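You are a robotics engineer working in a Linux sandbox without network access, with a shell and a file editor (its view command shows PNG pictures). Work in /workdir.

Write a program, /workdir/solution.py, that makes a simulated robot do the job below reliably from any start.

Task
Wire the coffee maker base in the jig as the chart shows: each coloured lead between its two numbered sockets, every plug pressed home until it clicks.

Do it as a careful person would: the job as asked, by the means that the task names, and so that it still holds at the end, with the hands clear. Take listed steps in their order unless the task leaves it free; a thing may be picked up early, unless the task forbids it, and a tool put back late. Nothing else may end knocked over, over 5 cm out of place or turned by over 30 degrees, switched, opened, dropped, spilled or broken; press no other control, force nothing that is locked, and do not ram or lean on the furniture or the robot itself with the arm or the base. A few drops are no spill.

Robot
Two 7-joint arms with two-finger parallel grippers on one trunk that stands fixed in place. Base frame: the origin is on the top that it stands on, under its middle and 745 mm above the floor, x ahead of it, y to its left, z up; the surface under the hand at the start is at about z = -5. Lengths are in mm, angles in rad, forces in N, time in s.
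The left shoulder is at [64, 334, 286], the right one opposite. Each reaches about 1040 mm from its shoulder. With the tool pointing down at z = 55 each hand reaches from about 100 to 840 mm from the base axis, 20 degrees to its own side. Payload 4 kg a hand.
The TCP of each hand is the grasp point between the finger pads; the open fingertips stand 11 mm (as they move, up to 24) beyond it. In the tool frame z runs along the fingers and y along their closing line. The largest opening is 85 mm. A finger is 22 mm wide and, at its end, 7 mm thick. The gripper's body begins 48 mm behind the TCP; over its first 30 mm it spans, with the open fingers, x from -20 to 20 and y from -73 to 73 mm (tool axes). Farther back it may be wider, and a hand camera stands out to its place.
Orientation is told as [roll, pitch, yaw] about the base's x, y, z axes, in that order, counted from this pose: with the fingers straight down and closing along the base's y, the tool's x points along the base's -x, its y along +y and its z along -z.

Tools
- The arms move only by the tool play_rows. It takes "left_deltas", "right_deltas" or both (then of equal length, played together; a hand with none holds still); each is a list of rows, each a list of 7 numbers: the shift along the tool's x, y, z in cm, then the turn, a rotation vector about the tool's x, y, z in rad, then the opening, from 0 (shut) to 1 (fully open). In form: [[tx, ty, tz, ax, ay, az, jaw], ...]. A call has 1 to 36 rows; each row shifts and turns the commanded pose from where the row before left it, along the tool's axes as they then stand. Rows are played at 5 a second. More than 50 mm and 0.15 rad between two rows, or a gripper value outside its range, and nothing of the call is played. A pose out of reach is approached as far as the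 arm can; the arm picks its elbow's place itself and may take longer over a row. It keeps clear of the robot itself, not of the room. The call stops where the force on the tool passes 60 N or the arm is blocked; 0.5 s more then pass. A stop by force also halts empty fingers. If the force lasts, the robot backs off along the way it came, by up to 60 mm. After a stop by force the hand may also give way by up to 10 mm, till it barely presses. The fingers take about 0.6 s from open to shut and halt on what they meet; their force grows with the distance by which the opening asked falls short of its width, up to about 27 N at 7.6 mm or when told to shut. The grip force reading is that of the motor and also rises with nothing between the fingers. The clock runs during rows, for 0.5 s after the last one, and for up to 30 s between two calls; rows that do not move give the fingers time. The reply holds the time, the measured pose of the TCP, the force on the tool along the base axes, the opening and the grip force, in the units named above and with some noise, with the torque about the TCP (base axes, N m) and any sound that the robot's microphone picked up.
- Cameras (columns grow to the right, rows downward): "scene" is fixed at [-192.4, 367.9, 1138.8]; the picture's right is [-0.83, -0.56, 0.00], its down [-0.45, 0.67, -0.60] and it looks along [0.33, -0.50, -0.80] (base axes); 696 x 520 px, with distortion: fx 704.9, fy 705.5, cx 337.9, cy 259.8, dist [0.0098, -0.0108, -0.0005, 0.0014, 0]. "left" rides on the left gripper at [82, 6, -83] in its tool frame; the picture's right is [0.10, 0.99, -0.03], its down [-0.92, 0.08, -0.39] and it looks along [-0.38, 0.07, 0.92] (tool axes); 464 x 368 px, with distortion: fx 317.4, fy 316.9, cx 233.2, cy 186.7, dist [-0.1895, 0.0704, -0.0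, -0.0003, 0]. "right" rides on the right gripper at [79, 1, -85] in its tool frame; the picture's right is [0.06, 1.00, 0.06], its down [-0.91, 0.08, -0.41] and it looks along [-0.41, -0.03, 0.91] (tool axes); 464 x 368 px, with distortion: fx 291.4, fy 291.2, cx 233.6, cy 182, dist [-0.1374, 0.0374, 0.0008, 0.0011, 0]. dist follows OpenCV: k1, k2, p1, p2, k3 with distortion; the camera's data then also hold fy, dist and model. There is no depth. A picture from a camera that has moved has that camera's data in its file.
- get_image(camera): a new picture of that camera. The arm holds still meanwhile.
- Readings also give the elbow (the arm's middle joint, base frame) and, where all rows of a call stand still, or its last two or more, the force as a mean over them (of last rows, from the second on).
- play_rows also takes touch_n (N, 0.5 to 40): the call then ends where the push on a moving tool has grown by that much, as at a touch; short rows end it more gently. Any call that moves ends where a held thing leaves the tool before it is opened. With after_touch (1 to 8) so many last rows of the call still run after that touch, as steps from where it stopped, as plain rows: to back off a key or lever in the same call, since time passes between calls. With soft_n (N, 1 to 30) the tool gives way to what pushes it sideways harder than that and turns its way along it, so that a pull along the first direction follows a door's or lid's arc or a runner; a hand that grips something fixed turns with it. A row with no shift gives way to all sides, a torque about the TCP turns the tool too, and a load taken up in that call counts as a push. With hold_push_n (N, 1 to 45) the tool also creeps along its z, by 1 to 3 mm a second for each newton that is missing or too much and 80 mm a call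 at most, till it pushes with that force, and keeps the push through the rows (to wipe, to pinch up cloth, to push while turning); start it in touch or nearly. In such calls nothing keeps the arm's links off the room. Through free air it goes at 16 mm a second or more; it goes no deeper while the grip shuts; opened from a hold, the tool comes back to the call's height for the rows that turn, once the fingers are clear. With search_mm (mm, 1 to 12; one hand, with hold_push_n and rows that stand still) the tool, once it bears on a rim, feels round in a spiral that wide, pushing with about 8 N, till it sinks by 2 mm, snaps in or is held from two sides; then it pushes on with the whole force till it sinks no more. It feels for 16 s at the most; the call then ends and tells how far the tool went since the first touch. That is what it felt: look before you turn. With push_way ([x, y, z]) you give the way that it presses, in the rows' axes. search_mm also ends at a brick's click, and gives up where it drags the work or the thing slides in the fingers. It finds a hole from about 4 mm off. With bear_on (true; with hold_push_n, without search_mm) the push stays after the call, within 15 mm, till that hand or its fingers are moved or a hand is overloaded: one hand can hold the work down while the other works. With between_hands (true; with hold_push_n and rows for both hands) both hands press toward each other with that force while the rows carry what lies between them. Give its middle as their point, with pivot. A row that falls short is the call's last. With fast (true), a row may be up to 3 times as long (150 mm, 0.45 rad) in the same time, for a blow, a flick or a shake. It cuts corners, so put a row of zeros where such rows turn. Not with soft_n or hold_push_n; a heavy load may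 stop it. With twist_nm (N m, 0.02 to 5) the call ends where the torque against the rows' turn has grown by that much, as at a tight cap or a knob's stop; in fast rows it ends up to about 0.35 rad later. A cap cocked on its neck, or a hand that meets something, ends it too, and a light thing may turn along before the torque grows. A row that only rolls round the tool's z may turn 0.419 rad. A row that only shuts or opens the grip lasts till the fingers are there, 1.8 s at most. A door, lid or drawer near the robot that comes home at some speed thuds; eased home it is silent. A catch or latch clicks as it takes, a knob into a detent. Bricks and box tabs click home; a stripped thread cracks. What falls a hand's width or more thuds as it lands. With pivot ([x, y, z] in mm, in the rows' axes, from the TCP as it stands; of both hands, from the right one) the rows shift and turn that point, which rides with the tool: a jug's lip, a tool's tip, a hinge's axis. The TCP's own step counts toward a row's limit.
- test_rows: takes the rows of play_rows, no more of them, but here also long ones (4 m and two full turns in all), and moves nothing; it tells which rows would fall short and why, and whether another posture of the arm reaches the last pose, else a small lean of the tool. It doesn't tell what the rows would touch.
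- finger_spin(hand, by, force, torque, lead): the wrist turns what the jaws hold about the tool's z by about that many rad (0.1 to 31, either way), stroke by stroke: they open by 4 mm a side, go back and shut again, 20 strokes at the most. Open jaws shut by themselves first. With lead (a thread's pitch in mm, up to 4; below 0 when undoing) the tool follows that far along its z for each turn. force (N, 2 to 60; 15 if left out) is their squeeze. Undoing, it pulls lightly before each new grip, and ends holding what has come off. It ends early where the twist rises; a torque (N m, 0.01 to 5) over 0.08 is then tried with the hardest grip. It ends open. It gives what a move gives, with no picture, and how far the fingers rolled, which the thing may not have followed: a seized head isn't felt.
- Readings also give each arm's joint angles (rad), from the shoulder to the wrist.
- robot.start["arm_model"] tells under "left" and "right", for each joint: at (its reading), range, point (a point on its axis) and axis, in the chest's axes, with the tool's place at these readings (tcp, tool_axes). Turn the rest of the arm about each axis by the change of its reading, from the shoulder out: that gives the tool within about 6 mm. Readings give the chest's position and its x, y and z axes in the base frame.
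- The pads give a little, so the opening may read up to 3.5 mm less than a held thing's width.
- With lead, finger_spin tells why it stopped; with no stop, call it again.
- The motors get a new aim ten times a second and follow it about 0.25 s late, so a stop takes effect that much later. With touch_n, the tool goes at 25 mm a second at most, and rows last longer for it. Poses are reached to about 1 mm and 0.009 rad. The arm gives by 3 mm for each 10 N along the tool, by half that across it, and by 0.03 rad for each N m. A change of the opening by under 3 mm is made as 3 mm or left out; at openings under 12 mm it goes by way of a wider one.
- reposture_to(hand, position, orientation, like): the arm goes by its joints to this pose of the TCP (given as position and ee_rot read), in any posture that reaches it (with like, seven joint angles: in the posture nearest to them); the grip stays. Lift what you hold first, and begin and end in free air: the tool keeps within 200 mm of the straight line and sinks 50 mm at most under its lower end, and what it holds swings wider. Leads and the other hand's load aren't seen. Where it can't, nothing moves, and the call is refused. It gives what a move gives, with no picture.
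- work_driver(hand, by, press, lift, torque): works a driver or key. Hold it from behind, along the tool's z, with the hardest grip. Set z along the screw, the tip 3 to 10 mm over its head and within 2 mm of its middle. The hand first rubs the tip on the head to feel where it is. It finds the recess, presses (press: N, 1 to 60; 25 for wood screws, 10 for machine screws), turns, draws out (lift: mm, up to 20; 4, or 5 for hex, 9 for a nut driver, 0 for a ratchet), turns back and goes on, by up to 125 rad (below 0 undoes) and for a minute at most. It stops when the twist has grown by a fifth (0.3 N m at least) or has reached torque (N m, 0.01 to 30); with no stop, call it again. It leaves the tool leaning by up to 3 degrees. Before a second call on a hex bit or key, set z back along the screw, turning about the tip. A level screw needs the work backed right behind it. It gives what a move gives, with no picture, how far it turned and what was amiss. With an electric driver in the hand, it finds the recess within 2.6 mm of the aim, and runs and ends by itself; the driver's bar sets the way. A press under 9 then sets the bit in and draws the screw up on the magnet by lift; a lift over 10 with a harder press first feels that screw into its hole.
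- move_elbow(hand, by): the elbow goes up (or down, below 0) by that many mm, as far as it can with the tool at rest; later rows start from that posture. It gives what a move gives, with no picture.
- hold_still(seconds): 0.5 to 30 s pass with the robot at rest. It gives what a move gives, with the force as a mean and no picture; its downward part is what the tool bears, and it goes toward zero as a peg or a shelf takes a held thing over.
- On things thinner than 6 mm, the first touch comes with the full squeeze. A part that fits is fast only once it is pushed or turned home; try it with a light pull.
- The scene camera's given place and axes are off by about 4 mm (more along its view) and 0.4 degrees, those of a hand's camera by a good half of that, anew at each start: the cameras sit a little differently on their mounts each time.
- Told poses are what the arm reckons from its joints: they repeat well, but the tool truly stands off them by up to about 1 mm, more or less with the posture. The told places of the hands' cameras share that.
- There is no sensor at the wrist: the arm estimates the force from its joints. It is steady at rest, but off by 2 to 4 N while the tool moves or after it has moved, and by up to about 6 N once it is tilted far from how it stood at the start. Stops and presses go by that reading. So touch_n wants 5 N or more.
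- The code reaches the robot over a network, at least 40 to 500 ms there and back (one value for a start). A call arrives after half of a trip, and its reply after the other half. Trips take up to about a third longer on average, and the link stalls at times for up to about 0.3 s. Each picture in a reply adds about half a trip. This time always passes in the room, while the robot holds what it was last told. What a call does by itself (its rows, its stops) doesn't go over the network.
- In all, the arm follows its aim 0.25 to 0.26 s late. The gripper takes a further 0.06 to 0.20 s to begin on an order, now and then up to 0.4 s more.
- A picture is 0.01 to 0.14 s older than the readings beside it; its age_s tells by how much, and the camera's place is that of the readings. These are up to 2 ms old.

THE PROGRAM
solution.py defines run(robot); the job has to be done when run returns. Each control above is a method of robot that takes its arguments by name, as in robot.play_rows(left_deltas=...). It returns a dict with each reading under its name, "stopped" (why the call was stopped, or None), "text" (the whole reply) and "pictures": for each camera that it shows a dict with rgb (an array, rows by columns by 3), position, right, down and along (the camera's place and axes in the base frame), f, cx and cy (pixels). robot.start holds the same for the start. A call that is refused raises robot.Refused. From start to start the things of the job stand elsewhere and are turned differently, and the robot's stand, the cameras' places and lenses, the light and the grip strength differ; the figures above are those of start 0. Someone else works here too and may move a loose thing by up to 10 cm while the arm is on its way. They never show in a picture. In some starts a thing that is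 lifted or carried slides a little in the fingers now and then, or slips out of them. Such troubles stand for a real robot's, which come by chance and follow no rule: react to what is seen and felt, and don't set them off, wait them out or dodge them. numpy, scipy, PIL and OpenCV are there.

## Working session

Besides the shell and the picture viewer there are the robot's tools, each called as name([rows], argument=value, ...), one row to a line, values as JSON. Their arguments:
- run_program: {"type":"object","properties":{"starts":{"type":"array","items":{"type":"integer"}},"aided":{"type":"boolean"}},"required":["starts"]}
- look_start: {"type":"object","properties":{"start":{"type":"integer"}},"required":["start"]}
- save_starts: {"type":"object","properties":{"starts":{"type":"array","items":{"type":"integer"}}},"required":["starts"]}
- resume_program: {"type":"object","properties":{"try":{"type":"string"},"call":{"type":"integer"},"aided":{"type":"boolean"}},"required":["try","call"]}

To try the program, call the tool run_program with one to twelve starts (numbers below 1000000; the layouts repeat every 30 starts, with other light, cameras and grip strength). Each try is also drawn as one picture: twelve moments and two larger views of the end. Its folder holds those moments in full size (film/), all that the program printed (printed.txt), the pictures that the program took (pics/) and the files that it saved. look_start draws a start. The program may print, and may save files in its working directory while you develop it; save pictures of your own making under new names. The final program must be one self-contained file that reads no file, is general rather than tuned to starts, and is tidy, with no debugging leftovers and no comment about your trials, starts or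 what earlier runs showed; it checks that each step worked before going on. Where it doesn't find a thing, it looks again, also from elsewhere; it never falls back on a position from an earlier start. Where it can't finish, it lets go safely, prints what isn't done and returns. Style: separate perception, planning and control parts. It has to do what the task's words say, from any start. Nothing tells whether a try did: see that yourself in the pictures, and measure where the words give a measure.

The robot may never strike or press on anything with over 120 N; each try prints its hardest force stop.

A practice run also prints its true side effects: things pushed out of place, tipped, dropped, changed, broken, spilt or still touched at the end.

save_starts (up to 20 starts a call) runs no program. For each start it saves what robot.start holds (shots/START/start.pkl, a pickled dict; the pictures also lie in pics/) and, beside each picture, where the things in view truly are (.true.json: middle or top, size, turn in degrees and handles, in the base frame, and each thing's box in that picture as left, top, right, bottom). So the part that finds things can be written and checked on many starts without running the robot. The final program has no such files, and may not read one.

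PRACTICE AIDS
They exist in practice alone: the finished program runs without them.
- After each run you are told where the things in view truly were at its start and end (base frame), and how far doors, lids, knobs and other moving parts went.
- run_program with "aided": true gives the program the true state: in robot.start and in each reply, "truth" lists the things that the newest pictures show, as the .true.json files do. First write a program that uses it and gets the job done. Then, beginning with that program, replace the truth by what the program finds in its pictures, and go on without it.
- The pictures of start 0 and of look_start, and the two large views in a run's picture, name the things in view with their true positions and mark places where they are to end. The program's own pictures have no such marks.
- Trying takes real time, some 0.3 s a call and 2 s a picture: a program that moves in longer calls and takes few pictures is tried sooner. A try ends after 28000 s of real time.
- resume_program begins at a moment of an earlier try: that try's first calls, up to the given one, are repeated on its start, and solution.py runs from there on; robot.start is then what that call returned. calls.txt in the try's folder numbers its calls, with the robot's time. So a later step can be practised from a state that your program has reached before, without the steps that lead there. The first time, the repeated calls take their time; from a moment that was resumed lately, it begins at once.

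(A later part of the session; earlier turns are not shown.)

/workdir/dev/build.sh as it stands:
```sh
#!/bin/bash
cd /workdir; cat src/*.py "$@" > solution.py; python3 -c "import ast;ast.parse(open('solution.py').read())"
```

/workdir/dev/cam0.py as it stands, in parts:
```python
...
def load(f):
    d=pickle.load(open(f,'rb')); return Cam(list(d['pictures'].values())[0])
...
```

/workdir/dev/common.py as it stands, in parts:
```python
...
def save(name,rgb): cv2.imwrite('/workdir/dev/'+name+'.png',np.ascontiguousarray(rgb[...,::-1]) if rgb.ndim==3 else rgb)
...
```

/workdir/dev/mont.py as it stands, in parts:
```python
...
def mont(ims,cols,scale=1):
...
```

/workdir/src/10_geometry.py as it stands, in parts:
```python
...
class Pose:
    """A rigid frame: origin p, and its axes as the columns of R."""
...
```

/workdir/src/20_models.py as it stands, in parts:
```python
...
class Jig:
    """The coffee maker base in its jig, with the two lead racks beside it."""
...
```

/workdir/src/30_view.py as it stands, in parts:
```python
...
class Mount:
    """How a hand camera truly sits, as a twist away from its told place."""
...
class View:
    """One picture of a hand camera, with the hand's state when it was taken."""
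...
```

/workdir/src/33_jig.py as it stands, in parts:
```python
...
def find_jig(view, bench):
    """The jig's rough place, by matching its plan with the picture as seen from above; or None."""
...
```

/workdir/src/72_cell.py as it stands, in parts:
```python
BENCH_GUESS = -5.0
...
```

```bash
cd /workdir && cat src/70_arm.py src/72_cell.py dev/common.py dev/hooks.py dev/run_collect.py dev/st.py dev/st2.py dev/mont.py
```

```text
# =============================================================================
# Control
# =============================================================================

MAX_OPENING = 85.0


class Setback(Exception):
    """A step didn't work out."""


class Link:
    """The robot's controls, with the newest readings and all that was heard."""

    def __init__(self, robot):
        self.robot = robot
        self.readings = dict(robot.start)
        self.sounds = []

    def call(self, control, **arguments):
        try:
            reply = getattr(self.robot, control)(**arguments)
        except self.robot.Refused as refusal:
            raise Setback(f"{control} was refused: {refusal}") from refusal
        self.readings.update(reply)
        self.sounds += [line for line in reply["text"].splitlines() if line.startswith("heard")]
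        return reply


def rows_through(start, poses, opening):
    """The rows that take a hand's aim from start through the poses."""
    rows = []
    for pose in poses:
        step = start.inverse() @ pose
        rows.append([*(step.p / 10).tolist(), *rot_vector(step.R).tolist(), float(opening) / MAX_OPENING])
        start = pose
    return rows


def paced(start, poses, step, turn):
    """Poses along the same way, at most step and turn apart, and slower at both ends."""
    knots = [start, *poses]
    marks = np.cumsum([0] + [max(norm(b.p - a.p) / step, a.angle_to(b) / turn, 1e-6) for a, b in zip(knots, poses)])
    speeds = np.ones(int(np.ceil(marks[-1])) + 1)
    speeds[[0, -1]] = 0.65, 0.35
    result = []
    for mark in np.cumsum(speeds) / speeds.sum() * marks[-1]:
        i = min(np.searchsorted(marks, mark) - 1, len(poses) - 1)
        part = (mark - marks[i]) / (marks[i + 1] - marks[i])
        whole = knots[i].inverse() @ knots[i + 1]
        result.append(knots[i] @ Pose(part * whole.p, rot(part * rot_vector(whole.R))))
    return result


class Arm:
    """One arm, with its gripper and camera."""

    def __init__(self, link, side):
        self.link, self.side = link, side
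        chest = Pose(link.readings["chest position"], np.transpose(link.readings["chest axes"]))
        self.reach = Reach(link.readings["arm_model"][side], chest)
        self.mount = Mount()
        self.aim = self.pose
        self.opening = min(self.width, MAX_OPENING)
        self.free_moves = 0
        self.view = View(link.robot.start["pictures"][side], self.mount, self.pose, self.width)

    def reading(self, name):
        return np.array(self.link.readings[f"{self.side}_{name}"], float)

    @property
    def pose(self):
        return Pose(self.reading("position"), Rotation.from_euler("xyz", self.reading("ee_rot")).as_matrix() @ TOOL_DOWN)

    @property
    def width(self):
        return float(self.reading("width"))

    @property
    def force(self):
        return self.reading("ft_force")

    @property
    def spin(self):
        return float(self.reach.spin_sign * self.reading("joint angles")[6])

    def look(self):
        reply = self.link.call("get_image", camera=self.side)
        self.view = View(reply["pictures"][self.side], self.mount, self.pose, self.width)
        return self.view

    def can_follow(self, poses):
        """Whether the robot finds all of this way within the arm's reach."""
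        picked = np.unique(np.linspace(0, len(poses) - 1, 36).round().astype(int))
        rows = rows_through(self.aim, [poses[i] for i in picked], self.opening)
        try:
            return "every row is in reach" in self.link.call("test_rows", **{f"{self.side}_deltas": rows})["text"]
        except Setback:
            return False

    def play(self, poses, **options):
        """Takes the aim through the poses, one to a row. Returns why the robot stopped early, or None."""
        for first in range(0, len(poses), 36):
            part = poses[first:first + 36]
            rows = rows_through(self.aim, part, self.opening)
            reply = self.link.call("play_rows", **{f"{self.side}_deltas": rows}, **options)
            self.aim = self.pose if reply["stopped"] or "now the measured" in reply["text"] else part[-1]
            if reply["stopped"]:
                return reply["stopped"]
        return None

    def follow(self, poses, step=45.0, turn=0.14):
        """Moves through free air, and checks that the hand arrived."""
        stopped = self.play(paced(self.aim, poses, step, turn) + [poses[-1]])
        if stopped or norm(self.pose.p - self.aim.p) > 9 or self.pose.angle_to(self.aim) > 0.06:
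            raise Setback(f"the {self.side} hand didn't arrive ({stopped or 'out of reach'})")
        self.free_moves += 1
        miss = self.aim.inverse() @ self.pose
        self.aim = self.aim.nudged(np.r_[miss.p, rot_vector(miss.R)] * max(1 / self.free_moves, 0.1))

    def settle(self, goal, tolerance=0.4):
        """Corrects the aim until the hand stands at the goal."""
        for _ in range(4):
            miss = goal.p - self.pose.p
            if norm(miss * (1, 1, 0.5)) < tolerance:
                break
            self.play([self.aim.shifted(np.clip(0.8 * miss, -2, 2))])

    def grip(self, opening):
        self.opening = opening
        self.play([self.aim] * 2)


BENCH_GUESS = -5.0
CLEAR_HEIGHT = 340.0  # of the TCP: over everything that stands on the bench


class Cell:
    """Both arms and what is known of the bench. Only one hand is at the work at a time."""

    def __init__(self, robot):
        self.link = Link(robot)
        self.arms = [Arm(self.link, side) for side in ("left", "right")]
        self.parked = set()
        self.survey = self.chart = None
        self.plugs = []

    @property
    def jig(self):
        return self.survey.jig

    def other(self, arm):
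        return self.arms[arm is self.arms[0]]

    def space(self, arm, without=None):
        room = MAST + [Rod(each.reach.shoulder * (1, 1, 0), each.reach.shoulder + 20 * UP, COLUMN_RADIUS)
                       for each in self.arms]
        if self.survey is None:
            return Space(arm.reach, CLEAR_HEIGHT - TRAVEL_HEIGHT - 30, [], room)
        jig, idle = self.jig, self.other(arm)
        rest = self.rest_pose(idle)
        room.append(Rod(idle.reach.shoulder, idle.reach.elbow(idle.reach.wrist(rest.p, -UP)), COLUMN_RADIUS + 10))
        room += [Box(jig.pose, (-230, side * 335, -50), (900, side * 900, 200)) for side in (-1, 1)]
        room.append(Box(jig.pose, (230, -900, -50), (900, -240, 200)))
        room.append(Box(jig.pose, (260, 240, -50), (900, 900, 300)))
        room.append(self.chart.box() if self.chart else Box(jig.pose, (110, -500, -50), (900, 500, 290)))
        work = [box for _, box in jig.parts]
        for plug in self.plugs:
            if plug is not without:
                work += [plug.body(), plug.sleeve()]
        return Space(arm.reach, jig.bench, work, room)

    @staticmethod
    def rest_pose(arm):
        shoulder = arm.reach.shoulder
        p = (shoulder + 380 * level(-0.1 if arm.side == "left" else -1.1)) * (1, 1, 0) + (CLEAR_HEIGHT + 40) * UP
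        return Pose(p, arm.reach.neutral(p, -UP) @ rot_z(np.clip(arm.spin, -1.5, 1.5)))

    def way_to(self, arm, goal, then=()):
        """A way from the hand's place to the goal that the robot can follow and go on from; or None."""
        space = self.space(arm)
        start = space.above(arm.aim, arm.opening)
        for poses, _ in routes(space, start, arm.spin, goal, arm.opening):
            if arm.can_follow([start, *poses, *then]):
                return [start, *poses]
        return None

    def travel(self, arm, goal):
        way = self.way_to(arm, goal)
        if way is not None:
            arm.follow(way)
        return way is not None

    def rise(self, arm):
        """Takes a hand straight up to the clear height, drawing it in where the arm is too short."""
        goal = arm.aim.shifted(UP * max(0.0, CLEAR_HEIGHT - arm.aim.p[2]))
        poses = [arm.aim.shifted((goal.p - arm.aim.p) * part) for part in (0.33, 0.67, 1.0)]
        for pose in poses:
            while norm(arm.reach.wrist(pose.p, pose.R[:, 2]) - arm.reach.shoulder) > arm.reach.far - 15:
                pose.p += 5 * unit((arm.reach.shoulder - pose.p) * (1, 1, 0))
        arm.follow(poses)

    def park(self, arm):
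        if arm not in self.parked:
            if not self.travel(arm, self.rest_pose(arm)):
                raise Setback(f"no way back for the {arm.side} hand")
            self.parked.add(arm)

    def engage(self, arm):
        self.park(self.other(arm))
        self.parked.discard(arm)

    def look(self, arm):
        view = arm.look()
        self.survey.add(view, [plug.socket for plug in self.plugs])
        return view

    def vantage(self, arm, target, ranges, earlier=(), turned=False):
        return viewpoints(self.space(arm), self.jig, arm.aim, arm.spin, arm.view, target, ranges, earlier,
                          arm.opening, turned)

    def look_at(self, arm, target, ranges, earlier=(), turned=False):
        """A new picture of a place, from another side than the earlier ones."""
        self.engage(arm)
        for pose in itertools.islice(self.vantage(arm, target, ranges, earlier, turned), 12):
            if self.travel(arm, pose):
                return self.look(arm)
        raise Setback(f"the {arm.side} hand finds no place to look from")


import glob,pickle,sys,json,time
sys.path.insert(0,'/workdir/dev')
for _f in sorted(glob.glob('/workdir/src/*.py')): exec(compile(open(_f).read(),_f,'exec'))
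from mont import mont
np.set_printoptions(precision=2,suppress=True,linewidth=160)
def save(name,rgb): cv2.imwrite('/workdir/dev/'+name+'.png',np.ascontiguousarray(rgb[...,::-1]) if rgb.ndim==3 else rgb)
def gridded(v,frame,hx,hy,step,g=10):
    im=np.ascontiguousarray(sample(v.rgb,v.project(plane_grid(frame,hx,hy,step))))
    im=(255*(im/255.)**.7).astype(np.uint8); o=im.copy()
    for x in range(-hx//g*g+g,hx,g):
        X=int(round((x+hx)/step)); cv2.line(o,(X,0),(X,9999),(255,255,0),1)
        if x%(2*g)==0: cv2.putText(im,str(x),(X-10,12),0,.4,(255,0,255),1); cv2.putText(o,str(x),(X-10,12),0,.4,(255,0,255),1)
    for y in range(-hy//g*g+g,hy,g):
        Y=int(round((y+hy)/step)); cv2.line(o,(0,Y),(9999,Y),(255,255,0),1)
        if y%(2*g)==0: cv2.putText(im,str(y),(0,Y+4),0,.4,(255,0,255),1); cv2.putText(o,str(y),(0,Y+4),0,.4,(255,0,255),1)
    return cv2.addWeighted(im,.75,o,.25,0)
# ---- dev hooks
import pickle as _pk, time as _tm, sys as _sys
np.set_printoptions(precision=1,suppress=True,linewidth=200)
_N=[0]; _T0=_tm.time(); TAG=['']; _LOG=open('calls.log','w')
_call=Link.call
def _c(self,control,**a):
    r=_call(self,control,**a); _N[0]+=1
    h=next((k.split('_')[0] for k in a if k.endswith('_deltas')),a.get('hand'))
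    ex=[l for l in r['text'].split('\n') if not l.startswith(('left_','right_','clock','chest','left joints','right joints','taken','every row'))]
    o={k:v for k,v in a.items() if not k.endswith('_deltas')}
    s=f"#{_N[0]} {_tm.time()-_T0:.0f}s t={self.readings.get('clock')} {control} {h} {len(a.get(f'{h}_deltas',[]))} {o or ''}"
    if h and h+'_position' in r: s+=f" p{r[h+'_position']} F{r[h+'_ft_force']} w{r[h+'_width']} q{np.round(r[h+'_joint angles'],2).tolist()}"
    print(s,ex or '',file=_LOG,flush=True)
    return r
Link.call=_c
_look=Arm.look
def _l(self):
    v=_look(self); R=self.link.readings
    _pk.dump(dict(pic=R['pictures'][self.side],side=self.side,p=v.tool.p,R=v.tool.R,w=v.opening,tag=TAG[0],truth=R.get('truth'),twist=self.mount.twist.copy(),jig=CELL[0].jig.state if CELL and CELL[0].survey else None),open(f'v{_N[0]:04d}.pkl','wb'))
    return v
Arm.look=_l
CELL=[]
_ci=Cell.__init__
def _ci2(self,robot): CELL.append(self); _ci(self,robot)
Cell.__init__=_ci2
def run(robot):
    cell=Cell(robot); L,R=cell.arms
    for a in cell.arms: cell.rise(a)
    cell.park(R)
    cell.travel(L,Pose((230,-190,CLEAR_HEIGHT),TOOL_DOWN)); TAG[0]='over'; v=L.look()
    jig=find_jig(v,BENCH_GUESS); print('jig',jig.state.round(3).tolist())
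    cell.survey=Survey(jig); cell.survey.add(v)
    TAG[0]='chart'
    print(cell.travel(L,Pose(jig.pose.outward((10,30,0))*(1,1,0)+UP*CLEAR_HEIGHT,rot((0,-0.5,0))@TOOL_DOWN))); L.look()
    T=cell.link.readings['truth']; c=[t for t in T if 'chart' in t['name']][0]
    F=Pose((*c['centre'][:2],c['foot_top_z'][0]),rot_z(np.radians(c['yaw']+90)))@Pose((-c['size'][1]/2,0,0),rot((0,-CHART_SLOPE,0)))
    cell.chart=Chart(F,c['size'][0]/420,{})
    P=[t for t in robot.start['truth'] if 'plug' in t['name']]
    for arm in (L,R):
        TAG[0]='cal'; seen=[x for x in cell.survey.views if x.mount is arm.mount]
        for k in range(4):
            seen.append(cell.look_at(arm,cell.jig.socket(8),(200,240,290),seen,True))
            print(arm.side,len(seen[-1].sockets),cell.jig.state.round(3).tolist(),arm.mount.twist[:3].round(2).tolist(),round(arm.mount.doubt,2))
        mine=[t for t in P if (t['name'][:2] in('br','bl'))==(arm is L)]
        for t in [t for k,t in enumerate(mine) if t['tilt']>0 or k==int(c['yaw'])%4]:
            TAG[0]=t; seen=[]
            for k in range(3 if t['tilt'] else 2):
                try: seen.append(cell.look_at(arm,np.array(t['centre']),(170,195,230),seen))
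                except Setback as e: print(e)
        TAG[0]='rack'; cell.look_at(arm,cell.jig.pose.outward((0,190 if arm is L else -190,15)),(290,340))
    print('real',_tm.time()-_T0)
import json,pickle,os,sys
for s in map(int,sys.argv[1:]):
    f=f'shots/{s}/pics/000_scene.true.json'
    if not os.path.exists(f): continue
    print(s,end=' ')
    for t in json.load(open(f))['things']:
        if 'plug' in t['name'] : print(t['name'][:2],*[int(x) for x in t['centre']],f"y{t['yaw']:.0f}",f"t{t['tilt']}" if t['tilt'] else '',end='| '); sz=t['size']
    print(sz)
import json,pickle,os,numpy as np
def things(s):
    T=[]
    for c in('scene','left','right'):
        f=f'/workdir/shots/{s}/pics/000_{c}.true.json'
        if os.path.exists(f):
            for t in json.load(open(f))['things']:
                if not any(t['name']==u['name'] and t['centre']==u['centre'] for u in T): T.append(t)
    return T
def jig(T):
    from scipy.optimize import least_squares
    P=[t for t in T if 'plug' in t['name'] and t['tilt']==0]
    def res(v):
        c,s=np.cos(v[2]),np.sin(v[2]); r=[]
        for t in P:
            d=np.array(t['centre'][:2])-v[:2]; x,y=c*d[0]+s*d[1],-s*d[0]+c*d[1]
            r+=[min([abs(x)-27*v[3],abs(x)-72*v[3]],key=abs),abs(y)-175-4*v[3]]
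        return r
    L=[t['centre'] for t in P if t['name'][:2] in('br','bl')];R=[t['centre'] for t in P if t['name'][:2] not in('br','bl')]
    c=(np.mean(L,0)+np.mean(R,0))/2
    o=min((least_squares(res,[c[0]+dx,c[1],np.radians((P[0]['yaw']+90)%180-90),1]) for dx in(-25,0,25)),key=lambda o:o.cost)
    return o.x,np.abs(o.fun).max()
if __name__=='__main__':
  for s in range(30):
    T=things(s)
    if not T: continue
    v,e=jig(T); out=[]
    for t in T:
        if t['name'] in('crate','wiring chart'):
            a=np.radians(t['yaw']); R=np.array([[np.cos(a),-np.sin(a)],[np.sin(a),np.cos(a)]])
            C=np.array([[i*t['size'][0]/2,j*t['size'][1]/2] for i in(-1,1) for j in(-1,1)])@R.T+t['centre'][:2]
            if t['name']=='crate': out.append(f"cr x{C[:,0].min():.0f} y{C[np.abs(C[:,1]+200).argmin(),1]:.0f} h{t['foot_top_z'][1]:.0f}")
            else: out.append(f"CH d{np.dot(np.array(t['centre'][:2])-v[:2],R[:,1])-t['size'][1]/2:.0f}")
        elif 'plug' not in t['name'] and 'lead' not in t['name']: out.append(t['name'])
    print(s,v.round(3),round(e,1),*out,sep=' |')
import sys,cv2,numpy as np
def mont(ims,cols,scale=1):
    h=max(i.shape[0] for i in ims); w=max(i.shape[1] for i in ims)
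    rows=(len(ims)+cols-1)//cols
    o=np.zeros((rows*h,cols*w,3),np.uint8)
    for k,i in enumerate(ims):
        if i.ndim==2: i=cv2.cvtColor(i,cv2.COLOR_GRAY2BGR)
        o[k//cols*h:k//cols*h+i.shape[0],k%cols*w:k%cols*w+i.shape[1]]=i
    if scale!=1:o=cv2.resize(o,None,fx=scale,fy=scale,interpolation=cv2.INTER_CUBIC if scale>1 else cv2.INTER_AREA)
    return o
if __name__=='__main__':
    cv2.imwrite(sys.argv[1],mont([cv2.imread(f) for f in sys.argv[4:]],int(sys.argv[2]),float(sys.argv[3])))
```

View /workdir/start0/pics/000_scene.png

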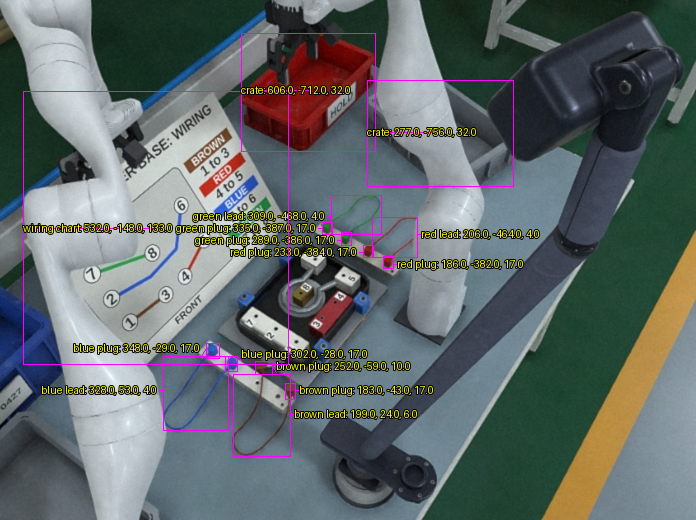

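```bash
cd /workdir && python3 - <<'E'
s=open('dev/run_collect.py').read()
s=s.replace("    jig=find_jig(v,BENCH_GUESS)","    T0=cell.link.readings['truth']\n    jig=find_jig(v,BENCH_GUESS)")
s=s.replace("P=[t for t in robot.start['truth'] if 'plug' in t['name']]","P=[t for t in robot.start.get('truth',[]) if 'plug' in t['name']]\n    if len(P)<8: P=[t for t in T0 if 'plug' in t['name']]")
s=s.replace("            print(arm.side,len(seen","            if k==3: print(arm.side,len(seen")
open('dev/run_collect.py','w').write(s)
E
dev/build.sh dev/hooks.py dev/run_collect.py
```

```text
(no output)
```

run_program(starts=[30,35,36,37,38,39,40,41,42,47,48,49], aided=true)

```text
start 30: the program ran to its end; ended at 115 s after 72 calls; force stops 0; side effects: none; picture: runs/009_start30/film.png
truly, at the start (base frame, mm): brown lead middle [199.0, 24.0, 6.0]; brown plug middle [183.0, -43.0, 17.0], turned -149.0 degrees; brown plug middle [252.0, -59.0, 11.0], turned -57.0 degrees; blue lead middle [328.0, 53.0, 4.0]; blue plug middle [302.0, -28.0, 17.0], turned 178.0 degrees; blue plug middle [348.0, -30.0, 17.0], turned 178.0 degrees; red lead middle [206.0, -464.0, 4.0]; red plug middle [186.0, -382.0, 17.0], turned -2.0 degrees; red plug middle [233.0, -384.0, 17.0], turned -2.0 degrees; green lead middle [309.0, -468.0, 4.0]; green plug middle [288.0, -386.0, 17.0], turned -2.0 degrees; green plug middle [335.0, -388.0, 17.0], turned -2.0 degrees; wiring chart middle [532.0, -148.0, 133.0], turned -93.0 degrees; crate middle [606.0, -712.0, 32.0], turned -91.0 degrees; crate middle [277.0, -756.0, 32.0], turned -17.0 degrees; crate middle [362.0, 331.0, 32.0], turned -1.0 degrees
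truly, at the end (base frame, mm): brown lead middle [199.0, 24.0, 6.0]; brown plug middle [183.0, -43.0, 17.0], turned -149.0 degrees; brown plug middle [252.0, -59.0, 11.0], turned -57.0 degrees; blue lead middle [328.0, 53.0, 4.0]; blue plug middle [302.0, -28.0, 17.0], turned 178.0 degrees; blue plug middle [348.0, -30.0, 17.0], turned 178.0 degrees; red lead middle [206.0, -464.0, 4.0]; red plug middle [186.0, -382.0, 17.0], turned -2.0 degrees; red plug middle [233.0, -384.0, 17.0], turned -2.0 degrees; green lead middle [309.0, -468.0, 4.0]; green plug middle [288.0, -386.0, 17.0], turned -2.0 degrees; green plug middle [335.0, -388.0, 17.0], turned -2.0 degrees; wiring chart middle [532.0, -148.0, 133.0], turned -93.0 degrees; crate middle [362.0, 331.0, 32.0], turned -1.0 degrees; crate middle [277.0, -756.0, 32.0], turned -17.0 degrees; crate middle [665.0, 258.0, 55.0], turned -90.0 degrees
jig [268.197, -204.345, -5.0, -0.017, 1.02]
True
left 7 [267.922, -205.409, -5.168, -0.039, 1.034] [-1.14, -0.21, -1.9] 0.61
right 7 [267.512, -205.715, -5.34, -0.039, 1.036] [0.43, 3.01, -0.28] 0.49
real 108.43355131149292

start 35: the program ran to its end; ended at 85 s after 57 calls; force stops 0; side effects: none; picture: runs/009_start35/film.png
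truly, at the start (base frame, mm): brown lead middle [218.0, 92.0, 7.0]; brown plug middle [197.0, 11.0, 18.0], turned -179.0 degrees; brown plug middle [240.0, 12.0, 18.0], turned -179.0 degrees; blue lead middle [313.0, 93.0, 7.0]; blue plug middle [293.0, 12.0, 18.0], turned -179.0 degrees; blue plug middle [336.0, 13.0, 18.0], turned -179.0 degrees; red lead middle [222.0, -427.0, 7.0]; red plug middle [200.0, -347.0, 18.0], turned 0.0 degrees; red plug middle [244.0, -346.0, 18.0], turned 1.0 degrees; green lead middle [346.0, -401.0, 11.0]; green plug middle [296.0, -346.0, 18.0], turned 0.0 degrees; green plug middle [349.0, -307.0, 7.0], turned 116.0 degrees; wiring chart middle [506.0, -109.0, 137.0], turned -93.0 degrees; crate middle [321.0, -699.0, 31.0], turned 23.0 degrees; crate middle [643.0, -627.0, 31.0], turned -88.0 degrees
truly, at the end (base frame, mm): brown lead middle [218.0, 92.0, 7.0]; brown plug middle [197.0, 11.0, 18.0], turned -179.0 degrees; brown plug middle [240.0, 12.0, 18.0], turned -179.0 degrees; blue lead middle [313.0, 93.0, 7.0]; blue plug middle [293.0, 12.0, 18.0], turned -179.0 degrees; blue plug middle [336.0, 13.0, 18.0], turned -179.0 degrees; red lead middle [222.0, -427.0, 7.0]; red plug middle [200.0, -347.0, 18.0], turned 0.0 degrees; red plug middle [244.0, -346.0, 18.0], turned 1.0 degrees; green lead middle [346.0, -401.0, 11.0]; green plug middle [296.0, -346.0, 18.0], turned 0.0 degrees; green plug middle [349.0, -307.0, 7.0], turned 116.0 degrees; wiring chart middle [506.0, -109.0, 137.0], turned -93.0 degrees; crate middle [338.0, 374.0, 31.0], turned 2.0 degrees; crate middle [642.0, 311.0, 56.0], turned -91.0 degrees; crate middle [321.0, -699.0, 31.0], turned 23.0 degrees
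jig [266.17, -165.502, -5.0, 0.0, 0.96]
True
left 8 [268.391, -167.199, -1.374, 0.012, 0.966] [-0.57, -0.85, -2.42] 0.72
right 8 [268.272, -167.293, -1.761, 0.009, 0.965] [0.72, -0.67, 2.69] 0.54
real 84.76844239234924

start 36: the program ran to its end; ended at 74 s after 57 calls; force stops 0; side effects: none; picture: runs/009_start36/film.png
truly, at the start (base frame, mm): brown lead middle [193.0, 45.0, 4.0]; brown plug middle [178.0, -38.0, 16.0], turned -175.0 degrees; brown plug middle [223.0, -34.0, 16.0], turned -175.0 degrees; blue lead middle [293.0, 54.0, 4.0]; blue plug middle [278.0, -29.0, 16.0], turned -175.0 degrees; blue plug middle [324.0, -25.0, 16.0], turned -175.0 degrees; red lead middle [252.0, -452.0, 8.0]; red plug middle [208.0, -394.0, 16.0], turned 5.0 degrees; red plug middle [272.0, -360.0, 6.0], turned 34.0 degrees; green lead middle [339.0, -464.0, 4.0]; green plug middle [309.0, -386.0, 16.0], turned 5.0 degrees; green plug middle [354.0, -382.0, 16.0], turned 5.0 degrees; wiring chart middle [613.0, -182.0, 119.0], turned -83.0 degrees; crate middle [669.0, -629.0, 87.0], turned -93.0 degrees; crate middle [343.0, -781.0, 32.0], turned -1.0 degrees
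truly, at the end (base frame, mm): brown lead middle [193.0, 45.0, 4.0]; brown plug middle [178.0, -38.0, 16.0], turned -175.0 degrees; brown plug middle [223.0, -34.0, 16.0], turned -175.0 degrees; blue lead middle [293.0, 54.0, 4.0]; blue plug middle [278.0, -29.0, 16.0], turned -175.0 degrees; blue plug middle [324.0, -25.0, 16.0], turned -175.0 degrees; red lead middle [252.0, -452.0, 8.0]; red plug middle [208.0, -394.0, 16.0], turned 5.0 degrees; red plug middle [272.0, -360.0, 6.0], turned 34.0 degrees; green lead middle [339.0, -464.0, 4.0]; green plug middle [309.0, -386.0, 16.0], turned 5.0 degrees; green plug middle [354.0, -382.0, 16.0], turned 5.0 degrees; crate middle [600.0, 277.0, 59.0], turned -83.0 degrees; wiring chart middle [613.0, -182.0, 119.0], turned -83.0 degrees; crate middle [303.0, 358.0, 32.0], turned 8.0 degrees
jig [261.994, -209.036, -5.0, 0.07, 1.0]
True
left 7 [265.795, -209.863, -4.043, 0.084, 1.016] [-1.32, 1.31, -1.89] 0.89
right 6 [265.909, -209.741, -5.066, 0.086, 1.016] [0.85, 0.48, 0.46] 0.48
real 78.90814280509949

start 37: the program ran to its end; ended at 109 s after 63 calls; force stops 0; side effects: none; picture: runs/009_start37/film.png
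truly, at the start (base frame, mm): brown lead middle [240.0, 73.0, 1.0]; brown plug middle [228.0, -9.0, 12.0], turned -173.0 degrees; brown plug middle [271.0, -4.0, 12.0], turned -173.0 degrees; blue lead middle [334.0, 84.0, 1.0]; blue plug middle [322.0, 1.0, 12.0], turned -173.0 degrees; blue plug middle [365.0, 6.0, 12.0], turned -173.0 degrees; red lead middle [300.0, -442.0, 1.0]; red plug middle [269.0, -365.0, 12.0], turned 7.0 degrees; red plug middle [312.0, -360.0, 12.0], turned 7.0 degrees; green lead middle [422.0, -383.0, -1.0]; green plug middle [363.0, -354.0, 12.0], turned 7.0 degrees; green plug middle [395.0, -313.0, 0.0], turned 145.0 degrees; wiring chart middle [530.0, -80.0, 119.0], turned -92.0 degrees; crate middle [450.0, -660.0, 30.0], turned 13.0 degrees; crate middle [727.0, -570.0, 30.0], turned -76.0 degrees; crate middle [648.0, 352.0, 52.0], turned -82.0 degrees
truly, at the end (base frame, mm): brown lead middle [240.0, 73.0, 1.0]; brown plug middle [228.0, -9.0, 12.0], turned -173.0 degrees; brown plug middle [271.0, -4.0, 12.0], turned -173.0 degrees; blue lead middle [334.0, 84.0, 1.0]; blue plug middle [322.0, 1.0, 12.0], turned -173.0 degrees; blue plug middle [365.0, 6.0, 12.0], turned -173.0 degrees; red lead middle [300.0, -442.0, 1.0]; red plug middle [269.0, -365.0, 12.0], turned 7.0 degrees; red plug middle [312.0, -360.0, 12.0], turned 7.0 degrees; green lead middle [422.0, -383.0, -1.0]; green plug middle [363.0, -354.0, 12.0], turned 7.0 degrees; green plug middle [395.0, -313.0, 0.0], turned 145.0 degrees; crate middle [450.0, -660.0, 30.0], turned 13.0 degrees; crate middle [341.0, 389.0, 30.0], turned 17.0 degrees; wiring chart middle [530.0, -80.0, 119.0], turned -92.0 degrees; crate middle [648.0, 352.0, 52.0],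 turned -82.0 degrees
jig [313.657, -180.974, -5.0, 0.105, 0.92]
True
left 7 [316.997, -179.423, -6.502, 0.113, 0.953] [0.03, -0.21, -5.17] 0.69
right 8 [316.894, -179.335, -6.401, 0.115, 0.952] [1.08, -0.98, -2.76] 0.49
real 103.05800986289978

start 38: the program ran to its end; ended at 86 s after 63 calls; force stops 0; side effects: none; picture: runs/009_start38/film.png
truly, at the start (base frame, mm): 
truly, at the end (base frame, mm): brown lead middle [221.0, -4.0, 3.0]; brown plug middle [197.0, -84.0, 15.0], turned 178.0 degrees; brown plug middle [241.0, -85.0, 15.0], turned 178.0 degrees; blue lead middle [316.0, -6.0, 3.0]; blue plug middle [293.0, -87.0, 15.0], turned 178.0 degrees; blue plug middle [336.0, -88.0, 15.0], turned 178.0 degrees; red lead middle [198.0, -475.0, 4.0]; red plug middle [180.0, -402.0, 2.0], turned 160.0 degrees; red plug middle [231.0, -443.0, 15.0], turned -2.0 degrees; green lead middle [303.0, -526.0, 3.0]; green plug middle [283.0, -444.0, 15.0], turned -2.0 degrees; green plug middle [326.0, -446.0, 15.0], turned -2.0 degrees; crate middle [365.0, 308.0, 30.0], turned 1.0 degrees; crate middle [278.0, -762.0, 30.0], turned -4.0 degrees; crate middle [647.0, 216.0, 53.0], turned -100.0 degrees; wiring chart middle [620.0, -237.0, 137.0], turned -98.0 degrees
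jig [258.654, -265.937, -5.0, -0.017, 0.96]
True
left 8 [261.654, -264.753, -4.262, -0.029, 0.969] [1.77, 1.19, 1.42] 0.69
right 8 [261.595, -264.953, -4.98, -0.029, 0.97] [-2.37, 1.55, 6.58] 0.59
real 83.25920534133911

start 39: the program ran to its end; ended at 93 s after 57 calls; force stops 0; side effects: none; picture: runs/009_start39/film.png
truly, at the start (base frame, mm): brown lead middle [238.0, 74.0, 1.0]; brown plug middle [211.0, -5.0, 13.0], turned 176.0 degrees; brown plug middle [253.0, -8.0, 13.0], turned 176.0 degrees; blue lead middle [331.0, 67.0, 1.0]; blue plug middle [305.0, -12.0, 13.0], turned 176.0 degrees; blue plug middle [348.0, -15.0, 13.0], turned 176.0 degrees; red lead middle [191.0, -405.0, 3.0]; red plug middle [211.0, -306.0, 11.0], turned 57.0 degrees; red plug middle [229.0, -365.0, 13.0], turned 2.0 degrees; green lead middle [296.0, -451.0, 1.0]; green plug middle [280.0, -369.0, 13.0], turned -4.0 degrees; green plug middle [322.0, -372.0, 13.0], turned -4.0 degrees; wiring chart middle [618.0, -220.0, 126.0], turned -84.0 degrees; crate middle [612.0, -658.0, 25.0], turned -98.0 degrees; crate middle [306.0, -773.0, 25.0], turned -2.0 degrees
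truly, at the end (base frame, mm): brown lead middle [238.0, 74.0, 1.0]; brown plug middle [211.0, -5.0, 13.0], turned 176.0 degrees; brown plug middle [253.0, -8.0, 13.0], turned 176.0 degrees; blue lead middle [331.0, 67.0, 1.0]; blue plug middle [305.0, -12.0, 13.0], turned 176.0 degrees; blue plug middle [348.0, -15.0, 13.0], turned 176.0 degrees; red lead middle [191.0, -405.0, 3.0]; red plug middle [211.0, -306.0, 11.0], turned 57.0 degrees; red plug middle [229.0, -365.0, 13.0], turned 2.0 degrees; green lead middle [296.0, -451.0, 1.0]; green plug middle [280.0, -369.0, 13.0], turned -4.0 degrees; green plug middle [322.0, -372.0, 13.0], turned -4.0 degrees; crate middle [384.0, 333.0, 25.0], turned 0.0 degrees; wiring chart middle [618.0, -220.0, 126.0], turned -84.0 degrees; crate middle [687.0, 311.0, 53.0], turned -92.0 degrees
jig [263.172, -188.815, -5.0, -0.07, 0.94]
True
left 8 [266.175, -188.152, -7.269, -0.073, 0.953] [0.82, 1.19, 5.21] 0.93
right 7 [266.384, -188.284, -6.657, -0.072, 0.953] [0.87, 0.73, -0.66] 0.51
real 87.82603192329407

start 40: the program ran to its end; ended at 86 s after 63 calls; force stops 0; side effects: none; picture: runs/009_start40/film.png
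truly, at the start (base frame, mm): 
truly, at the end (base frame, mm): brown lead middle [273.0, 118.0, 6.0]; brown plug middle [256.0, 36.0, 18.0], turned -178.0 degrees; brown plug middle [298.0, 38.0, 18.0], turned -178.0 degrees; blue lead middle [366.0, 121.0, 6.0]; blue plug middle [349.0, 40.0, 18.0], turned -178.0 degrees; blue plug middle [391.0, 42.0, 18.0], turned -178.0 degrees; red lead middle [318.0, -368.0, 19.0]; red plug middle [270.0, -321.0, 18.0], turned 2.0 degrees; red plug middle [324.0, -284.0, 7.0], turned 136.0 degrees; green lead middle [387.0, -397.0, 6.0]; green plug middle [363.0, -317.0, 18.0], turned 2.0 degrees; green plug middle [405.0, -316.0, 18.0], turned 2.0 degrees; wiring chart middle [589.0, -207.0, 121.0], turned -85.0 degrees; crate middle [393.0, -637.0, 35.0], turned 1.0 degrees; crate middle [410.0, 391.0, 35.0], turned 6.0 degrees; crate middle [689.0, 349.0, 56.0], turned -93.0 degrees
jig [327.294, -141.894, -5.0, 0.052, 0.92]
True
left 7 [330.917, -139.274, -2.645, 0.041, 0.939] [0.21, 1.07, -5.73] 0.67
right 7 [330.345, -139.76, -1.903, 0.039, 0.937] [-1.41, -0.27, -2.84] 0.68
real 83.93773031234741

start 41: the program ran to its end; ended at 88 s after 72 calls; force stops 0; side effects: none; picture: runs/009_start41/film.png
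truly, at the start (base frame, mm): brown lead middle [228.0, 88.0, 7.0]; brown plug middle [210.0, 5.0, 19.0], turned -176.0 degrees; brown plug middle [257.0, 8.0, 19.0], turned -176.0 degrees; blue lead middle [295.0, 34.0, 10.0]; blue plug middle [315.0, -24.0, 11.0], turned -28.0 degrees; blue plug middle [361.0, 15.0, 19.0], turned -176.0 degrees; red lead middle [262.0, -432.0, 7.0]; red plug middle [234.0, -352.0, 19.0], turned 4.0 degrees; red plug middle [281.0, -349.0, 19.0], turned 4.0 degrees; green lead middle [370.0, -408.0, 6.0]; green plug middle [333.0, -325.0, 19.0], turned 51.0 degrees; green plug middle [384.0, -342.0, 19.0], turned 4.0 degrees; wiring chart middle [628.0, -158.0, 138.0], turned -93.0 degrees; crate middle [384.0, -667.0, 32.0], turned 15.0 degrees; crate middle [689.0, -601.0, 32.0], turned -85.0 degrees; crate middle [359.0, 344.0, 32.0], turned 13.0 degrees
truly, at the end (base frame, mm): brown lead middle [228.0, 88.0, 7.0]; brown plug middle [210.0, 5.0, 19.0], turned -176.0 degrees; brown plug middle [257.0, 8.0, 19.0], turned -176.0 degrees; blue lead middle [295.0, 34.0, 10.0]; blue plug middle [315.0, -24.0, 11.0], turned -28.0 degrees; blue plug middle [361.0, 15.0, 19.0], turned -176.0 degrees; red lead middle [262.0, -432.0, 7.0]; red plug middle [234.0, -352.0, 19.0], turned 4.0 degrees; red plug middle [281.0, -349.0, 19.0], turned 4.0 degrees; green lead middle [370.0, -408.0, 6.0]; green plug middle [333.0, -325.0, 19.0], turned 51.0 degrees; green plug middle [384.0, -342.0, 19.0], turned 4.0 degrees; crate middle [384.0, -667.0, 32.0], turned 15.0 degrees; crate middle [652.0, 334.0, 93.0], turned -87.0 degrees; crate middle [359.0, 344.0, 32.0], turned 13.0 degrees; wiring chart middle [628.0, -158.0, 138.0],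 turned -93.0 degrees
jig [296.259, -170.668, -5.0, 0.052, 1.04]
True
left 7 [297.677, -168.298, -2.387, 0.065, 1.047] [0.58, 1.53, -1.35] 0.65
right 7 [297.618, -168.352, -2.302, 0.064, 1.047] [0.05, 0.38, 2.07] 0.49
real 92.38338899612427

start 42: the program ran to its end; ended at 76 s after 57 calls; force stops 0; side effects: none; picture: runs/009_start42/film.png
truly, at the start (base frame, mm): brown lead middle [195.0, 109.0, 3.0]; brown plug middle [164.0, 47.0, 13.0], turned -177.0 degrees; brown plug middle [216.0, 16.0, 2.0], turned -84.0 degrees; blue lead middle [283.0, 134.0, 0.0]; blue plug middle [265.0, 52.0, 13.0], turned -177.0 degrees; blue plug middle [311.0, 54.0, 13.0], turned -177.0 degrees; red lead middle [208.0, -390.0, 0.0]; red plug middle [182.0, -311.0, 13.0], turned 3.0 degrees; red plug middle [227.0, -308.0, 13.0], turned 3.0 degrees; green lead middle [309.0, -385.0, 0.0]; green plug middle [282.0, -306.0, 13.0], turned 3.0 degrees; green plug middle [328.0, -303.0, 13.0], turned 3.0 degrees; wiring chart middle [543.0, -198.0, 122.0], turned -87.0 degrees; crate middle [282.0, -686.0, 27.0], turned 14.0 degrees; crate middle [625.0, -599.0, 27.0], turned -90.0 degrees
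truly, at the end (base frame, mm): brown lead middle [195.0, 109.0, 3.0]; brown plug middle [164.0, 47.0, 13.0], turned -177.0 degrees; brown plug middle [216.0, 16.0, 2.0], turned -84.0 degrees; blue lead middle [283.0, 134.0, 0.0]; blue plug middle [265.0, 52.0, 13.0], turned -177.0 degrees; blue plug middle [311.0, 54.0, 13.0], turned -177.0 degrees; red lead middle [208.0, -390.0, 0.0]; red plug middle [182.0, -311.0, 13.0], turned 3.0 degrees; red plug middle [227.0, -308.0, 13.0], turned 3.0 degrees; green lead middle [309.0, -385.0, 0.0]; green plug middle [282.0, -306.0, 13.0], turned 3.0 degrees; green plug middle [328.0, -303.0, 13.0], turned 3.0 degrees; wiring chart middle [543.0, -198.0, 122.0], turned -87.0 degrees; crate middle [612.0, 380.0, 53.0], turned -86.0 degrees; crate middle [328.0, 441.0, 27.0], turned 6.0 degrees; crate middle [282.0, -686.0, 27.0], turned 14.0 degrees
jig [245.239, -130.879, -5.0, 0.052, 1.0]
True
left 7 [246.333, -128.072, -8.705, 0.049, 1.019] [-0.66, 1.32, -4.91] 0.63
right 8 [246.116, -128.05, -8.662, 0.049, 1.019] [2.73, -1.89, -4.57] 0.51
real 80.66615629196167

start 47: the program ran to its end; ended at 88 s after 63 calls; force stops 0; side effects: none; picture: runs/009_start47/film.png
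truly, at the start (base frame, mm): brown lead middle [234.0, 113.0, 4.0]; brown plug middle [222.0, 30.0, 15.0], turned -173.0 degrees; brown plug middle [266.0, 35.0, 15.0], turned -173.0 degrees; blue lead middle [343.0, 94.0, 24.0]; blue plug middle [319.0, 42.0, 15.0], turned -173.0 degrees; blue plug middle [366.0, 11.0, 4.0], turned -41.0 degrees; red lead middle [295.0, -403.0, 4.0]; red plug middle [264.0, -325.0, 15.0], turned 7.0 degrees; red plug middle [308.0, -320.0, 15.0], turned 7.0 degrees; green lead middle [393.0, -392.0, 4.0]; green plug middle [361.0, -314.0, 15.0], turned 7.0 degrees; green plug middle [405.0, -309.0, 15.0], turned 7.0 degrees; wiring chart middle [661.0, -142.0, 137.0], turned -71.0 degrees; crate middle [439.0, -626.0, 28.0], turned 5.0 degrees; crate middle [756.0, -561.0, 28.0], turned -81.0 degrees; crate middle [652.0, 368.0, 53.0], turned -84.0 degrees
truly, at the end (base frame, mm): brown lead middle [234.0, 113.0, 4.0]; brown plug middle [222.0, 30.0, 15.0], turned -173.0 degrees; brown plug middle [266.0, 35.0, 15.0], turned -173.0 degrees; blue lead middle [343.0, 94.0, 24.0]; blue plug middle [319.0, 42.0, 15.0], turned -173.0 degrees; blue plug middle [366.0, 11.0, 4.0], turned -41.0 degrees; red lead middle [295.0, -403.0, 4.0]; red plug middle [264.0, -325.0, 15.0], turned 7.0 degrees; red plug middle [308.0, -320.0, 15.0], turned 7.0 degrees; green lead middle [393.0, -392.0, 4.0]; green plug middle [361.0, -314.0, 15.0], turned 7.0 degrees; green plug middle [405.0, -309.0, 15.0], turned 7.0 degrees; crate middle [439.0, -626.0, 28.0], turned 5.0 degrees; wiring chart middle [661.0, -142.0, 137.0], turned -71.0 degrees
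jig [304.26, -140.78, -5.0, 0.105, 0.98]
True
left 7 [313.385, -139.692, -3.911, 0.118, 0.991] [-1.29, 4.41, 2.23] 0.81
right 6 [313.663, -139.833, -4.473, 0.117, 0.99] [-0.43, 3.13, 0.15] 0.56
real 92.66306114196777

start 48: the program ran to its end; ended at 78 s after 57 calls; force stops 0; side effects: none; picture: runs/009_start48/film.png
truly, at the start (base frame, mm): brown lead middle [225.0, -22.0, 3.0]; brown plug middle [197.0, -101.0, 16.0], turned 177.0 degrees; brown plug middle [244.0, -104.0, 16.0], turned 177.0 degrees; blue lead middle [347.0, -45.0, 3.0]; blue plug middle [300.0, -107.0, 16.0], turned 177.0 degrees; blue plug middle [345.0, -130.0, 16.0], turned 132.0 degrees; red lead middle [195.0, -542.0, 3.0]; red plug middle [176.0, -459.0, 16.0], turned -3.0 degrees; red plug middle [223.0, -462.0, 16.0], turned -3.0 degrees; green lead middle [299.0, -548.0, 3.0]; green plug middle [280.0, -465.0, 16.0], turned -3.0 degrees; green plug middle [327.0, -468.0, 16.0], turned -3.0 degrees; wiring chart middle [554.0, -262.0, 136.0], turned -81.0 degrees; crate middle [320.0, -792.0, 31.0], turned 6.0 degrees; crate middle [601.0, -794.0, 31.0], turned -81.0 degrees; crate middle [664.0, 224.0, 52.0], turned -95.0 degrees
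truly, at the end (base frame, mm): brown lead middle [225.0, -22.0, 3.0]; brown plug middle [197.0, -101.0, 16.0], turned 177.0 degrees; brown plug middle [244.0, -104.0, 16.0], turned 177.0 degrees; blue lead middle [347.0, -45.0, 3.0]; blue plug middle [300.0, -107.0, 16.0], turned 177.0 degrees; blue plug middle [345.0, -130.0, 16.0], turned 132.0 degrees; red lead middle [195.0, -542.0, 3.0]; red plug middle [176.0, -459.0, 16.0], turned -3.0 degrees; red plug middle [223.0, -462.0, 16.0], turned -3.0 degrees; green lead middle [299.0, -548.0, 3.0]; green plug middle [280.0, -465.0, 16.0], turned -3.0 degrees; green plug middle [327.0, -468.0, 16.0], turned -3.0 degrees; wiring chart middle [554.0, -262.0, 136.0], turned -81.0 degrees; crate middle [354.0, 266.0, 31.0], turned -12.0 degrees; crate middle [664.0, 224.0, 52.0], turned -95.0 degrees; crate middle [320.0, -792.0, 31.0], turned 6.0 degrees
jig [260.639, -283.459, -5.0, -0.052, 1.04]
True
left 6 [261.05, -284.633, -5.912, -0.056, 1.048] [-1.44, 1.17, -2.7] 1.17
right 7 [261.398, -284.691, -5.723, -0.056, 1.05] [-1.64, -1.53, -0.37] 0.45
real 80.43360877037048

start 49: the program ran to its end; ended at 80 s after 63 calls; force stops 0; side effects: none; picture: runs/009_start49/film.png
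truly, at the start (base frame, mm): brown lead middle [284.0, 89.0, 3.0]; brown plug middle [255.0, 10.0, 15.0], turned 175.0 degrees; brown plug middle [301.0, 6.0, 15.0], turned 176.0 degrees; blue lead middle [385.0, 81.0, 3.0]; blue plug middle [356.0, 2.0, 15.0], turned 175.0 degrees; blue plug middle [402.0, -2.0, 15.0], turned 176.0 degrees; red lead middle [272.0, -363.0, 11.0]; red plug middle [227.0, -347.0, 15.0], turned -5.0 degrees; red plug middle [273.0, -318.0, 3.0], turned -91.0 degrees; green lead middle [345.0, -438.0, 3.0]; green plug middle [328.0, -355.0, 15.0], turned -5.0 degrees; green plug middle [374.0, -359.0, 15.0], turned -4.0 degrees; wiring chart middle [596.0, -263.0, 116.0], turned -105.0 degrees; crate middle [310.0, -709.0, 29.0], turned 10.0 degrees; crate middle [636.0, -691.0, 29.0], turned -94.0 degrees
truly, at the end (base frame, mm): brown lead middle [284.0, 89.0, 3.0]; brown plug middle [255.0, 10.0, 15.0], turned 175.0 degrees; brown plug middle [301.0, 6.0, 15.0], turned 176.0 degrees; blue lead middle [385.0, 81.0, 3.0]; blue plug middle [356.0, 2.0, 15.0], turned 175.0 degrees; blue plug middle [402.0, -2.0, 15.0], turned 176.0 degrees; red lead middle [272.0, -363.0, 11.0]; red plug middle [227.0, -347.0, 15.0], turned -5.0 degrees; red plug middle [273.0, -318.0, 3.0], turned -91.0 degrees; green lead middle [345.0, -438.0, 3.0]; green plug middle [328.0, -355.0, 15.0], turned -5.0 degrees; green plug middle [374.0, -359.0, 15.0], turned -4.0 degrees; wiring chart middle [596.0, -263.0, 116.0], turned -105.0 degrees; crate middle [443.0, 392.0, 29.0], turned -4.0 degrees; crate middle [310.0, -709.0, 29.0], turned 10.0 degrees; crate middle [732.0, 319.0, 52.0], turned -101.0 degrees
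jig [312.515, -174.744, -5.0, -0.07, 1.02]
True
left 8 [314.664, -174.46, -6.827, -0.088, 1.028] [0.87, 0.19, -2.23] 0.76
right 8 [314.521, -174.425, -6.341, -0.084, 1.027] [2.52, -1.14, -0.63] 0.58
real 84.82679557800293
```

```bash
cd /workdir && cat >> dev/common.py <<'E'
def load_run(d):
    """views of a run, with the final mounts and jig"""
    D=[pickle.load(open(f,'rb')) for f in sorted(glob.glob(d+'/v*.pkl'))]
    M={}
    for x in D:
        M.setdefault(x['side'],Mount()).twist=x['twist']
    V=[]
    for x in D:
        v=View(x['pic'],M[x['side']],Pose(x['p'],x['R']),x['w']); v.tag=x['tag']; v.truth=x['truth']; v.side=x['side']; V.append(v)
    J=[x['jig'] for x in D if x['jig'] is not None]
    return V,Jig(J[-1])
RUNS=sorted(glob.glob('/workdir/runs/00[89]_*'))
E
cat > dev/t5.py <<'E'
exec(open('/workdir/dev/common.py').read())
ims=[]
for d in RUNS[2:]:
    V,jig=load_run(d)
    ims.append([v for v in V if v.tag=='chart'][0].rgb)
save('m1',mont(ims,4,0.9))
E
python3 dev/t5.py
```

```text
(no output)
```

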